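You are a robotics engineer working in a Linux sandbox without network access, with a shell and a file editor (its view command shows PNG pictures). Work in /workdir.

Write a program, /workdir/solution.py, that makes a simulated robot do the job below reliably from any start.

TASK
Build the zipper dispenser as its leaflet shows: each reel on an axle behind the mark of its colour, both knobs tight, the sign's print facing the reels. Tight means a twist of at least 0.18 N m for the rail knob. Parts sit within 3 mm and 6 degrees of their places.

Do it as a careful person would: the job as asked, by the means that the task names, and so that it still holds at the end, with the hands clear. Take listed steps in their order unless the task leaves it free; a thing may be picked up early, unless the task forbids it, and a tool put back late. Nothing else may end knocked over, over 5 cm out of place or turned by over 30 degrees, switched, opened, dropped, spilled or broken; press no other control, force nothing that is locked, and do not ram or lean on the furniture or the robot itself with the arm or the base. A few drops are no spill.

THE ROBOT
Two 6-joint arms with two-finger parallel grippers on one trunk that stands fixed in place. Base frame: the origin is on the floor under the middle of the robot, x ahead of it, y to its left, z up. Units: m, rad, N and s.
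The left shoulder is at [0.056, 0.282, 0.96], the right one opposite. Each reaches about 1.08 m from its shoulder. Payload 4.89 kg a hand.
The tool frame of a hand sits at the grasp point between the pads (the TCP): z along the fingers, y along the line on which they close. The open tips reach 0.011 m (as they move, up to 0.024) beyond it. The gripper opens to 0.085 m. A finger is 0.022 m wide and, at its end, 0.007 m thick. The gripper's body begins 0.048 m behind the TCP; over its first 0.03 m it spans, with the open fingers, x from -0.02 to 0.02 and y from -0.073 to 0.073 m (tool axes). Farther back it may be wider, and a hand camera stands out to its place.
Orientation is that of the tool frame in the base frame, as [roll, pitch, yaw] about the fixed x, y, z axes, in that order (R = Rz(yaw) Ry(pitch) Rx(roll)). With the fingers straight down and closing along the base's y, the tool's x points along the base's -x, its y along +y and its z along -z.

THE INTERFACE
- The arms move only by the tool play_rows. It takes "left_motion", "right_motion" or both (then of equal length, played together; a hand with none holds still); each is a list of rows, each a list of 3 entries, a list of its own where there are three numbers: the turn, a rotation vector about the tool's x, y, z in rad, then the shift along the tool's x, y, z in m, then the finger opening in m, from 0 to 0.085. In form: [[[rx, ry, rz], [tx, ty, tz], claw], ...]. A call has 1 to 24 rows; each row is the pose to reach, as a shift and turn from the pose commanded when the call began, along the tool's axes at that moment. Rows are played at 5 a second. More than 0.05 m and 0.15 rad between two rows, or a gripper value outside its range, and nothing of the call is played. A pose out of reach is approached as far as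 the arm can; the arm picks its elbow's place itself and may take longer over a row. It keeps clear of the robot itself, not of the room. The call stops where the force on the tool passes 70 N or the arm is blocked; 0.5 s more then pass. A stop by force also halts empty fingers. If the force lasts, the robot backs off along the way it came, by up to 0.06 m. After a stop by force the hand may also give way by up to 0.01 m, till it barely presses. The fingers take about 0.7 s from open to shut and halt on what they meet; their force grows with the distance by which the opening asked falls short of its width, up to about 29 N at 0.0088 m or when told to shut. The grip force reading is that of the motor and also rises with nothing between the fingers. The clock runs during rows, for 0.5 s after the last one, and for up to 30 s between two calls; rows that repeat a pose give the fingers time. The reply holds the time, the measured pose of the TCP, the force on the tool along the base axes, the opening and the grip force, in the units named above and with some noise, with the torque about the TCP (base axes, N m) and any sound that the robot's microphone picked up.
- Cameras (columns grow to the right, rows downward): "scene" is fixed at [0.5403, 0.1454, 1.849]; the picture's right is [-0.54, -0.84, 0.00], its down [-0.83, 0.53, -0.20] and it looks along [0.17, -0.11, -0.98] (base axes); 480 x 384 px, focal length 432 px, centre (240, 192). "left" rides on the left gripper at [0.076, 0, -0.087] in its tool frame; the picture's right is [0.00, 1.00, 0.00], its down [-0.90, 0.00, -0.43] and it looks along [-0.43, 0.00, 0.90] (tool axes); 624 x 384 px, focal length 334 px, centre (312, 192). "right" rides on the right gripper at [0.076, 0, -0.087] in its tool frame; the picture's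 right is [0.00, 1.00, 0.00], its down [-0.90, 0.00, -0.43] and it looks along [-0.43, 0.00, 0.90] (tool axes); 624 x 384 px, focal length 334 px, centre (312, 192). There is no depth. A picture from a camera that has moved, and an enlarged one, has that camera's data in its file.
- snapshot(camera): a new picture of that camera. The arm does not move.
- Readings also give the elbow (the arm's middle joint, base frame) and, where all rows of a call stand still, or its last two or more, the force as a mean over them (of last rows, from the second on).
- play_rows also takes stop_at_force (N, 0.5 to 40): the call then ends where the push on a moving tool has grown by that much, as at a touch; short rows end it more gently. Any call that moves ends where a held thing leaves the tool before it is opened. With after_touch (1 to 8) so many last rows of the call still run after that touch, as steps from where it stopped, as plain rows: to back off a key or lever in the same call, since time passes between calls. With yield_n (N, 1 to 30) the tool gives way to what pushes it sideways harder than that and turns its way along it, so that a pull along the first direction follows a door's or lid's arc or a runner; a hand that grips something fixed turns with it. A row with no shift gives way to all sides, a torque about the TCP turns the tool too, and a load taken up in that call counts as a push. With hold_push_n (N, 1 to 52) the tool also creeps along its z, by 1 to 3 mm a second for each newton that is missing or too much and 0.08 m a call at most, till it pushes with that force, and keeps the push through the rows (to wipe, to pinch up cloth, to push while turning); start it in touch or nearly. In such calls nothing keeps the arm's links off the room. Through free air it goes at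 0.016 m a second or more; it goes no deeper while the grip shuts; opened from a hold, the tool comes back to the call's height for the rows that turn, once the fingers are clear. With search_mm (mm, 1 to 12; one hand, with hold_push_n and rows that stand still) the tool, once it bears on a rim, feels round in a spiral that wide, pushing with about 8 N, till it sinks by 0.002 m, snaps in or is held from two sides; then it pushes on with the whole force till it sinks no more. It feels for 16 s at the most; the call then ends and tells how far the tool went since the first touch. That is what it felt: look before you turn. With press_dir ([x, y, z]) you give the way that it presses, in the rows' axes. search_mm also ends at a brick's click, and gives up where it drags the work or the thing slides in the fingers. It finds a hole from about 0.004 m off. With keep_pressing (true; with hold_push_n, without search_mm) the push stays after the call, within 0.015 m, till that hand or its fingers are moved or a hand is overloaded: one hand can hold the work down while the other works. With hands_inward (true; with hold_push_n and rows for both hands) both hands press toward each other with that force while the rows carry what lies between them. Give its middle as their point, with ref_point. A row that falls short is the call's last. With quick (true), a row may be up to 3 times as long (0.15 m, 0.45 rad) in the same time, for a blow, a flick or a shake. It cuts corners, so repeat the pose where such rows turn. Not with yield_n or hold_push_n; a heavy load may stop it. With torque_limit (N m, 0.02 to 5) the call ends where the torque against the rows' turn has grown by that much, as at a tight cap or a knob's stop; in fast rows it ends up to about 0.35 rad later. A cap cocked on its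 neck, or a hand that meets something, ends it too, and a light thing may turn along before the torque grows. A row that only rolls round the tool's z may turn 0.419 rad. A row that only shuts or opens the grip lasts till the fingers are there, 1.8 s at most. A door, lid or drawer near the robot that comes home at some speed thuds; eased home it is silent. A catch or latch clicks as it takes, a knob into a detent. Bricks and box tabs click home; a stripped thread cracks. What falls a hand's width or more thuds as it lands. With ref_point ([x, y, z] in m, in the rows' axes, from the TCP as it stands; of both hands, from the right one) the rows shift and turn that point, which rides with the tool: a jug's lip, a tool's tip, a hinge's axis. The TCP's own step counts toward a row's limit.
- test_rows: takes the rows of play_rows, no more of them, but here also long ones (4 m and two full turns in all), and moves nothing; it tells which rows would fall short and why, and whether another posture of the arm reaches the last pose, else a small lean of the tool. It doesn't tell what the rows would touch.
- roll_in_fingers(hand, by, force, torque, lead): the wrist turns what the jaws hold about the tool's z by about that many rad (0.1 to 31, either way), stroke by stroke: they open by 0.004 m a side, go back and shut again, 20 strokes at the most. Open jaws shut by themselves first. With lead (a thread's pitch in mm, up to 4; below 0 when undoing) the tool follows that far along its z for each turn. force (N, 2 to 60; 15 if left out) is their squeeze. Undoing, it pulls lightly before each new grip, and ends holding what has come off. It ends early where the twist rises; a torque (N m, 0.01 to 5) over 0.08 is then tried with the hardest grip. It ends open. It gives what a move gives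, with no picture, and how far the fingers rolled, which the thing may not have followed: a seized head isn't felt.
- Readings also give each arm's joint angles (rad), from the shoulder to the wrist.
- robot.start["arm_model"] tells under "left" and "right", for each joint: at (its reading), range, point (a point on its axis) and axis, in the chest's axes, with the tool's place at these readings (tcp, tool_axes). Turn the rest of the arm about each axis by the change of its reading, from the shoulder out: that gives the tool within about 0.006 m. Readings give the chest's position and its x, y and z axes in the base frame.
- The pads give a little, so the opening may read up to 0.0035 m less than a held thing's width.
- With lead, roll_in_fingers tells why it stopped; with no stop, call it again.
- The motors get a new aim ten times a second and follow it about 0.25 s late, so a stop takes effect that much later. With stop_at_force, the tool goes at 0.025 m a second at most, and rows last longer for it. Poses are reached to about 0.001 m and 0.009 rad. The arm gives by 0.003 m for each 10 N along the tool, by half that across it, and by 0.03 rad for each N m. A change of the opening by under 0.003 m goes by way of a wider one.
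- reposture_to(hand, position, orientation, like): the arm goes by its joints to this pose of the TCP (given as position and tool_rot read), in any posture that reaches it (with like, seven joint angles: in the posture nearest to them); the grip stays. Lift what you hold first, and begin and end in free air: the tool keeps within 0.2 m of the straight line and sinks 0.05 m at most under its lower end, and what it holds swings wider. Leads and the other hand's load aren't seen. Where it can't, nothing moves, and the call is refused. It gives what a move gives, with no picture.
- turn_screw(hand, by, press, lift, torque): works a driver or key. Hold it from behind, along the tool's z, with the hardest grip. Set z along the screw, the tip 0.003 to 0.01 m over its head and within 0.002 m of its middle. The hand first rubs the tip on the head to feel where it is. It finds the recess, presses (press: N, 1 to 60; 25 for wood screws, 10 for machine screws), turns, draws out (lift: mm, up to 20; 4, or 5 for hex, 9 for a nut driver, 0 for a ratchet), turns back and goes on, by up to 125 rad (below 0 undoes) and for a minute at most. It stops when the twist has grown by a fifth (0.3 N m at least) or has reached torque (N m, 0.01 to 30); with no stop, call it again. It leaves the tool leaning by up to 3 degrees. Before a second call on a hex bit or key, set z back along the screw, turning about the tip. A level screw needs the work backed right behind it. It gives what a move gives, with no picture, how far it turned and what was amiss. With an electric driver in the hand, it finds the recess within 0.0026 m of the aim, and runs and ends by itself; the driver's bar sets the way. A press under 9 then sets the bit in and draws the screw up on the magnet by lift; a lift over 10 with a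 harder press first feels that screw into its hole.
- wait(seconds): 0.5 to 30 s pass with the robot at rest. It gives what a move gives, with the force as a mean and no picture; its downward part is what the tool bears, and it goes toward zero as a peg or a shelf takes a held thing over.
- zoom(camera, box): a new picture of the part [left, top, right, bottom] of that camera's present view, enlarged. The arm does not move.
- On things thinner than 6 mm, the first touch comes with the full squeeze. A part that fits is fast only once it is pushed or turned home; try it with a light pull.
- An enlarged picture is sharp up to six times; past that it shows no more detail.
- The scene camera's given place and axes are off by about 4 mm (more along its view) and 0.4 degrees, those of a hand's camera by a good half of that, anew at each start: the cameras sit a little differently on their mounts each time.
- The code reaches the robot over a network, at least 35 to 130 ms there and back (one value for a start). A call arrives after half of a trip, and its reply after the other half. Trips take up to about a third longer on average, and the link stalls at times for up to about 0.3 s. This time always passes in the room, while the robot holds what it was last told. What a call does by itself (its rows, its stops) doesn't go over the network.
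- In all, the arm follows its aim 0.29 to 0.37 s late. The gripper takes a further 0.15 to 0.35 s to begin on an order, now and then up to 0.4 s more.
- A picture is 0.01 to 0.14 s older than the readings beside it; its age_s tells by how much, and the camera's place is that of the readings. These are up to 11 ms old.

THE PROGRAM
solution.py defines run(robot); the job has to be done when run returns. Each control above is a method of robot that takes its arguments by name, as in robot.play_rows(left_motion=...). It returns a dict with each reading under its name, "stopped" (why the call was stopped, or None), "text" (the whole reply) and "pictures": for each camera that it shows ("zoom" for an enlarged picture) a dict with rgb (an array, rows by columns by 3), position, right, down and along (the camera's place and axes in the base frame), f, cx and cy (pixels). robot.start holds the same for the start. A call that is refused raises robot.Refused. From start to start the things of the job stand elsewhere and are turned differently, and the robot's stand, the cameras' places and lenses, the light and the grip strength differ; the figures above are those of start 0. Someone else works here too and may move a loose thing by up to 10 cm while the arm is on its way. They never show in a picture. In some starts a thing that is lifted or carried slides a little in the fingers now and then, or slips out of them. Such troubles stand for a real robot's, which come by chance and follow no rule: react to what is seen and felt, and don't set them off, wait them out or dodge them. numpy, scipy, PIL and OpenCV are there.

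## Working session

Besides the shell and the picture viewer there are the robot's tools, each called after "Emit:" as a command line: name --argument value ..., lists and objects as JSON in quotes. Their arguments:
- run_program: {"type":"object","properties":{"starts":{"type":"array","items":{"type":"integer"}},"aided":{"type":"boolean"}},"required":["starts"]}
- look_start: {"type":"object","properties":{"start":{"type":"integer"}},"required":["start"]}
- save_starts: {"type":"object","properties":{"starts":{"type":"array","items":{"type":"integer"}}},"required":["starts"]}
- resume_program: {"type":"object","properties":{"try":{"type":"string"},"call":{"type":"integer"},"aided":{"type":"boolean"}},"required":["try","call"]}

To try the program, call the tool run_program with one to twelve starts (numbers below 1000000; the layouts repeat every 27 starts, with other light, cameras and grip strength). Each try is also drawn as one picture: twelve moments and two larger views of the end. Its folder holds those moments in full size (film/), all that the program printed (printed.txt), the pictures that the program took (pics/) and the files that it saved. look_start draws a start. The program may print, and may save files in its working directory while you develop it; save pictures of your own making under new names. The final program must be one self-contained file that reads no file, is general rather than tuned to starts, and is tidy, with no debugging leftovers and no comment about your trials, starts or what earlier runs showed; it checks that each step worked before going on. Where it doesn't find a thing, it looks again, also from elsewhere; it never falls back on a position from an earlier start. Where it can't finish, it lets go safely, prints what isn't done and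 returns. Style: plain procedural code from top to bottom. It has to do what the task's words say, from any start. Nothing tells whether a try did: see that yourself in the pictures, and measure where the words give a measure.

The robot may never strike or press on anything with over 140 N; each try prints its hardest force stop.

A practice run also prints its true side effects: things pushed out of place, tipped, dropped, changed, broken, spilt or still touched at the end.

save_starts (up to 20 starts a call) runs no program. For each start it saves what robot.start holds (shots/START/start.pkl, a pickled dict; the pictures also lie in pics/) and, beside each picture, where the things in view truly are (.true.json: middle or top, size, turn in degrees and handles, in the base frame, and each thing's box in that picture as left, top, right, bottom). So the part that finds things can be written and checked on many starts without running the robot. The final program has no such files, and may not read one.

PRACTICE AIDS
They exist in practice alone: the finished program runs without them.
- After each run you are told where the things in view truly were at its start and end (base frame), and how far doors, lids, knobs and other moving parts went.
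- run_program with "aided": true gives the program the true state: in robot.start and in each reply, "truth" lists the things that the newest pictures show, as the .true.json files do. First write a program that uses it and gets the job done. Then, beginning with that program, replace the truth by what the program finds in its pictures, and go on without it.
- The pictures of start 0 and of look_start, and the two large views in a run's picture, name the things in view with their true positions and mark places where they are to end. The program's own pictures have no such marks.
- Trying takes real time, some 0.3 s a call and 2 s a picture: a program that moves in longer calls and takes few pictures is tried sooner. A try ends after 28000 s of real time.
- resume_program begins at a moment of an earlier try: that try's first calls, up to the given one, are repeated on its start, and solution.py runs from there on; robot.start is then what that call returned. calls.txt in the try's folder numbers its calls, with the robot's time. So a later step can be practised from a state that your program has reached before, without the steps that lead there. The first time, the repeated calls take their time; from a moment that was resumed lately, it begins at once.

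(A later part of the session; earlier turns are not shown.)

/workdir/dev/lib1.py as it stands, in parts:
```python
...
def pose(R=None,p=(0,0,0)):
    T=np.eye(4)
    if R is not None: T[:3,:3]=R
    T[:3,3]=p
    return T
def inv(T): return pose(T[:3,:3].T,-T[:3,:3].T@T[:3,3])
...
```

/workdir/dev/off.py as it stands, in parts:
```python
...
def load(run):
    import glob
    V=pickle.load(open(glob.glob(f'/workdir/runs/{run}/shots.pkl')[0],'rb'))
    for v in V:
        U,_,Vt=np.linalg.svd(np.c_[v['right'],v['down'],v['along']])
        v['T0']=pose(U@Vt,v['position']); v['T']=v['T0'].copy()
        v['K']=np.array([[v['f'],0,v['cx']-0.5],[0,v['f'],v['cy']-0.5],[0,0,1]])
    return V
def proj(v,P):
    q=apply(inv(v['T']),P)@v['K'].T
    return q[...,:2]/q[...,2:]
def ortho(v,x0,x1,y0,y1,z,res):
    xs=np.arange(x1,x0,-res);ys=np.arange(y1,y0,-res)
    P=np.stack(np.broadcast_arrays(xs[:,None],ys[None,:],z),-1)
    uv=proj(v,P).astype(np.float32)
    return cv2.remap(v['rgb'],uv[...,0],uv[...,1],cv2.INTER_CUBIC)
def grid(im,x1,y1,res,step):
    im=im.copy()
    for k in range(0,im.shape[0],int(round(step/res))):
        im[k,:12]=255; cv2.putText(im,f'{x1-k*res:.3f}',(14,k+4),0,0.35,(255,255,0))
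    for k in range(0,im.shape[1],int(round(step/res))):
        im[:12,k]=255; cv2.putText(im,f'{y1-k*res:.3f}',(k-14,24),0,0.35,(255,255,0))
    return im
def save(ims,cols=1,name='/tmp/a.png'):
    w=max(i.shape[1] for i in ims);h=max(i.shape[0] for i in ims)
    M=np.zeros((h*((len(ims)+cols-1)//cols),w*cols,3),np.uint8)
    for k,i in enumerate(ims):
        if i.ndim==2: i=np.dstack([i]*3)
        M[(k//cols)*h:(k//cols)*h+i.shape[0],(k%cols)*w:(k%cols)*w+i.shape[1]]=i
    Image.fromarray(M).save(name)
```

View /tmp/a.png

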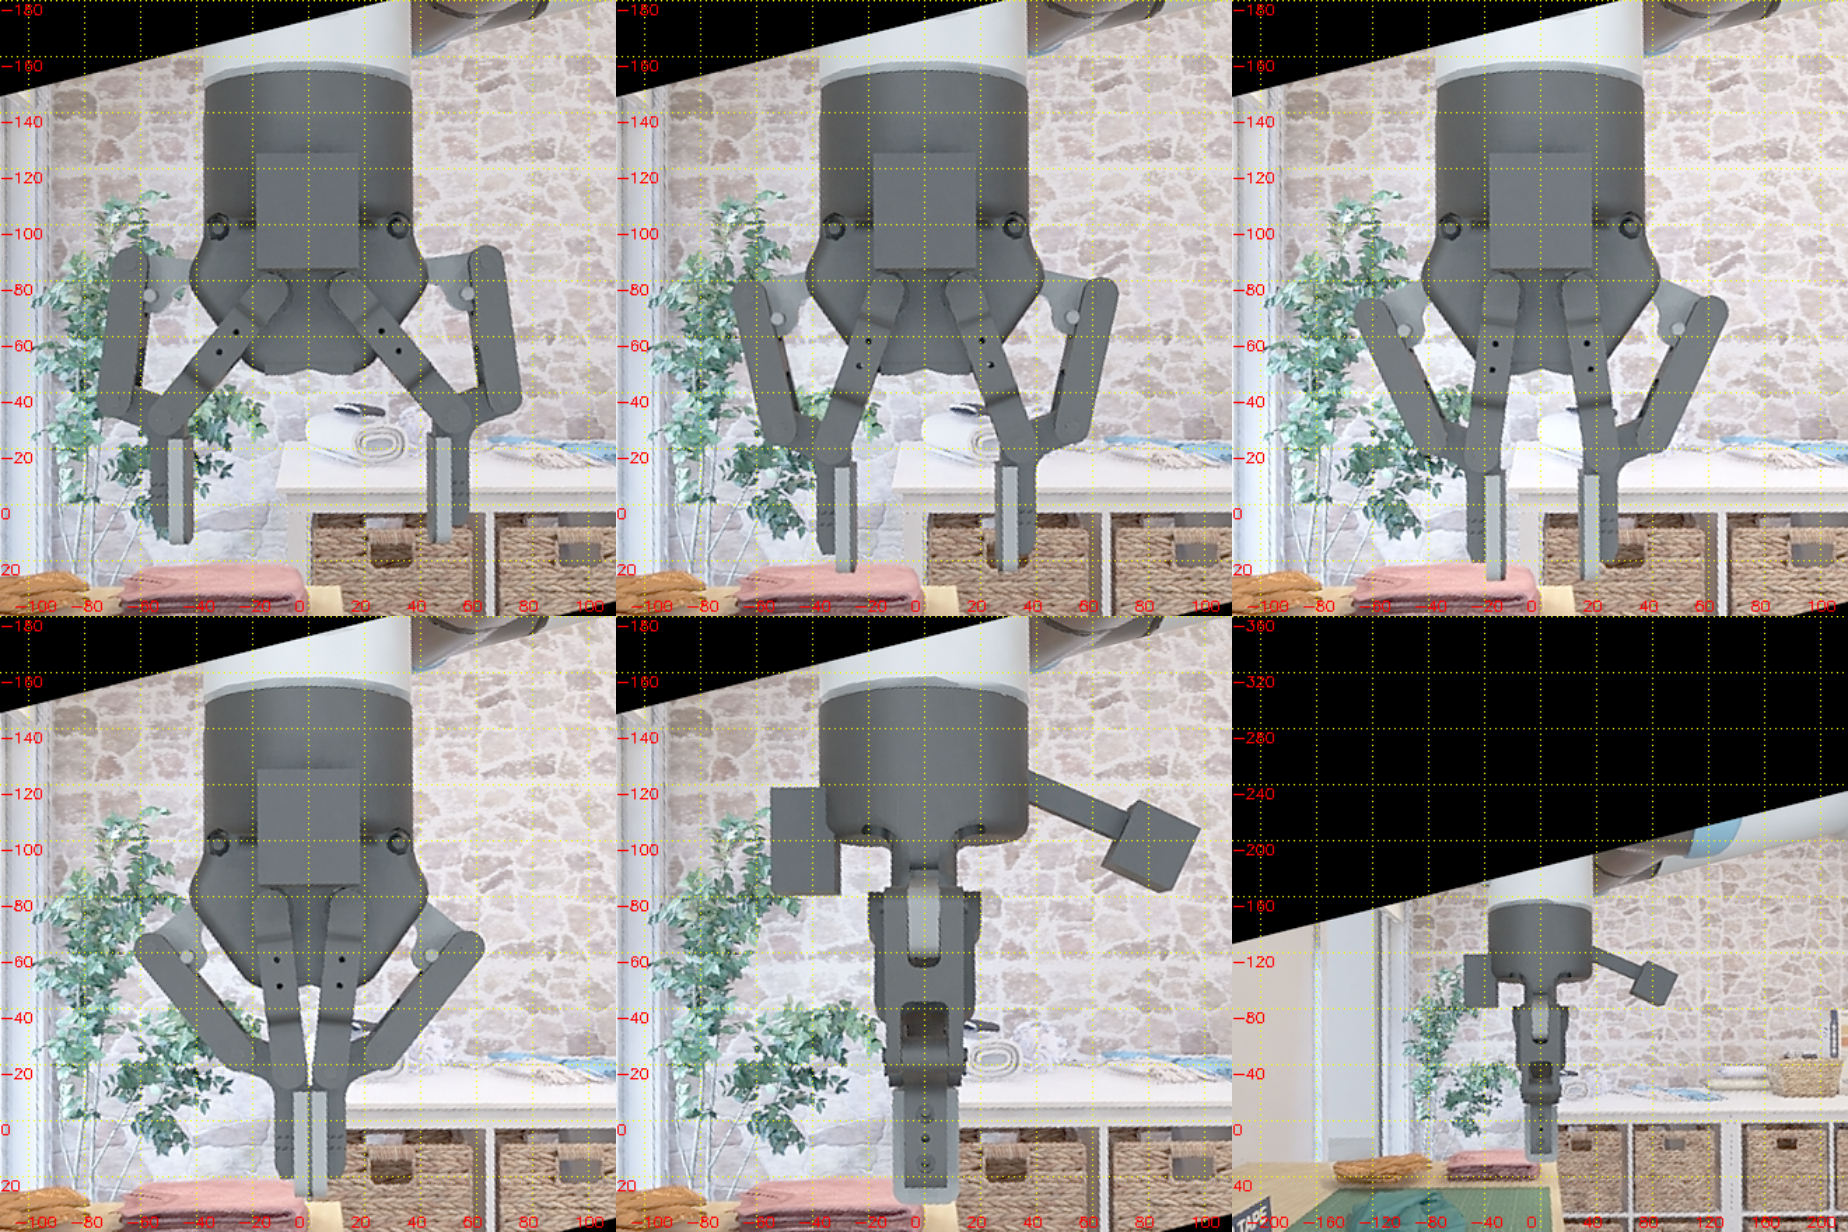

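View /tmp/b.png

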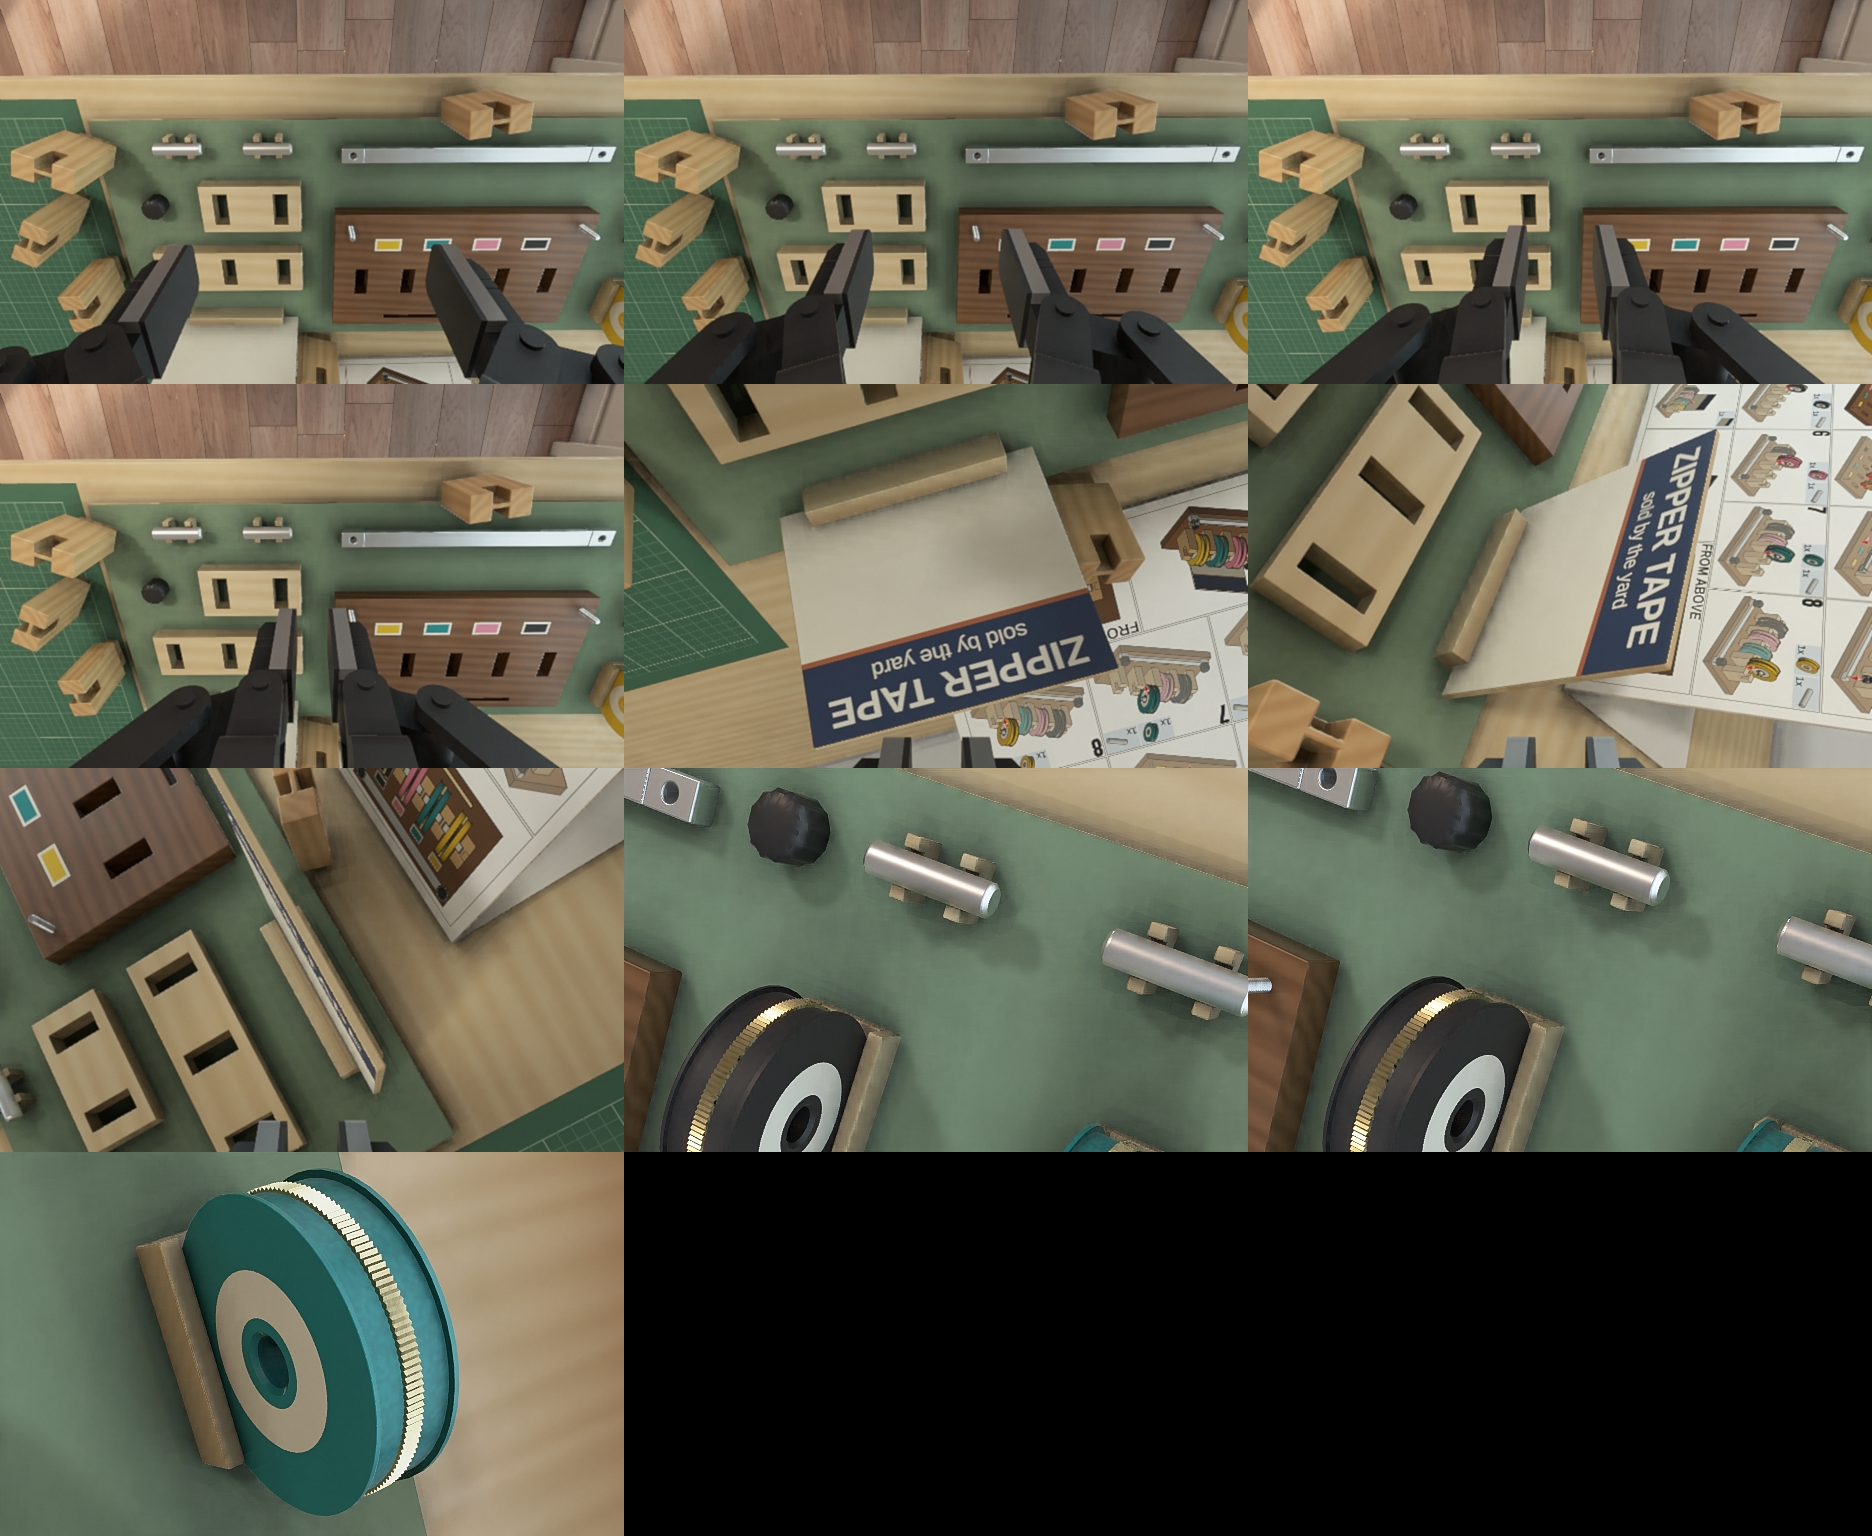

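```bash
cd /workdir/dev; python3 - <<'EOF'
from off import *
V0,B=pickle.load(open('cal_0.pkl','rb'))
corr={v['cam']:inv(v['T0'])@v['T'] for v in V0 if v['tag']=='cal'}
print(B[:3,3])
s=[v for v in V0 if v['tag']=='survey']
ims=[grid(ortho(s[-2],0.55,0.85,0.4,0.8,0.74,0.00066),0.85,0.8,0.00066,0.05)]
import glob,json
def loadpng(f,cam):
    v=json.load(open(f[:-4]+'.json'));v['rgb']=np.array(Image.open(f).convert('RGB'))
    U,_,Vt=np.linalg.svd(np.c_[v['right'],v['down'],v['along']]);v['T']=pose(U@Vt,v['position'])@corr[cam]
    v['K']=np.array([[v['f'],0,v['cx']-0.5],[0,v['f'],v['cy']-0.5],[0,0,1]]);return v
def plane(v,O,ex,ey,w,h,res,step=0.01):
    a=np.arange(-w/2,w/2,res);b=np.arange(h/2,-h/2,-res);A,Bb=np.meshgrid(a,b)
    uv=proj(v,np.array(O)+A[...,None]*np.array(ex)+Bb[...,None]*np.array(ey)).astype(np.float32)
    im=cv2.remap(v['rgb'],uv[...,0],uv[...,1],cv2.INTER_CUBIC)
    for t in np.arange(-0.2,0.2,step):
        i=int(round((t+w/2)/res));j=int(round((h/2-t)/res))
        if 0<=i<im.shape[1]: im[::6,i]=(255,0,255);cv2.putText(im,f'{t*1000:.0f}',(i,12),0,0.35,(255,255,0))
        if 0<=j<im.shape[0]: im[j,::6]=(255,0,255);cv2.putText(im,f'{t*1000:.0f}',(0,j),0,0.35,(255,255,0))
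    return im
R='/workdir/runs/003_start0/pics/'
a=np.radians(8);ex=np.array([np.cos(a),np.sin(a),0]);ey=np.array([-np.sin(a),np.cos(a),0]);U=np.array([0.608,0.055,0.781])
ims.append(plane(loadpng(R+'009_zoom.png','right'),U-0.012*ex,ey,[0,0,1],0.1,0.09,0.0002))
ims.append(plane(loadpng(R+'007_zoom.png','right'),U+[0,0,0.041],ey,ex,0.06,0.045,0.0001,0.005))
W=load('005_start0')
for v in W: v['T']=v['T0']@corr[v['cam']]
ims.append(plane(W[-1],[0.745,0.418-0.013,0.791],[1,0,0],[0,0,1],0.11,0.1,0.0002))
ims.append(plane(W[10],[0.894-0.0025,-0.197,0.828],[0,-1,0],[0.05,0,1],0.2,0.17,0.00035,0.02))
ims.append(plane(loadpng(R+'030_zoom.png','left'),[0.649,0.19,0.756],[0,1,0],[0,0,1],0.06,0.045,0.0001,0.005))
save(ims,3)
EOF
```

```text
[0.80271716 0.07166273 0.76919197]
```

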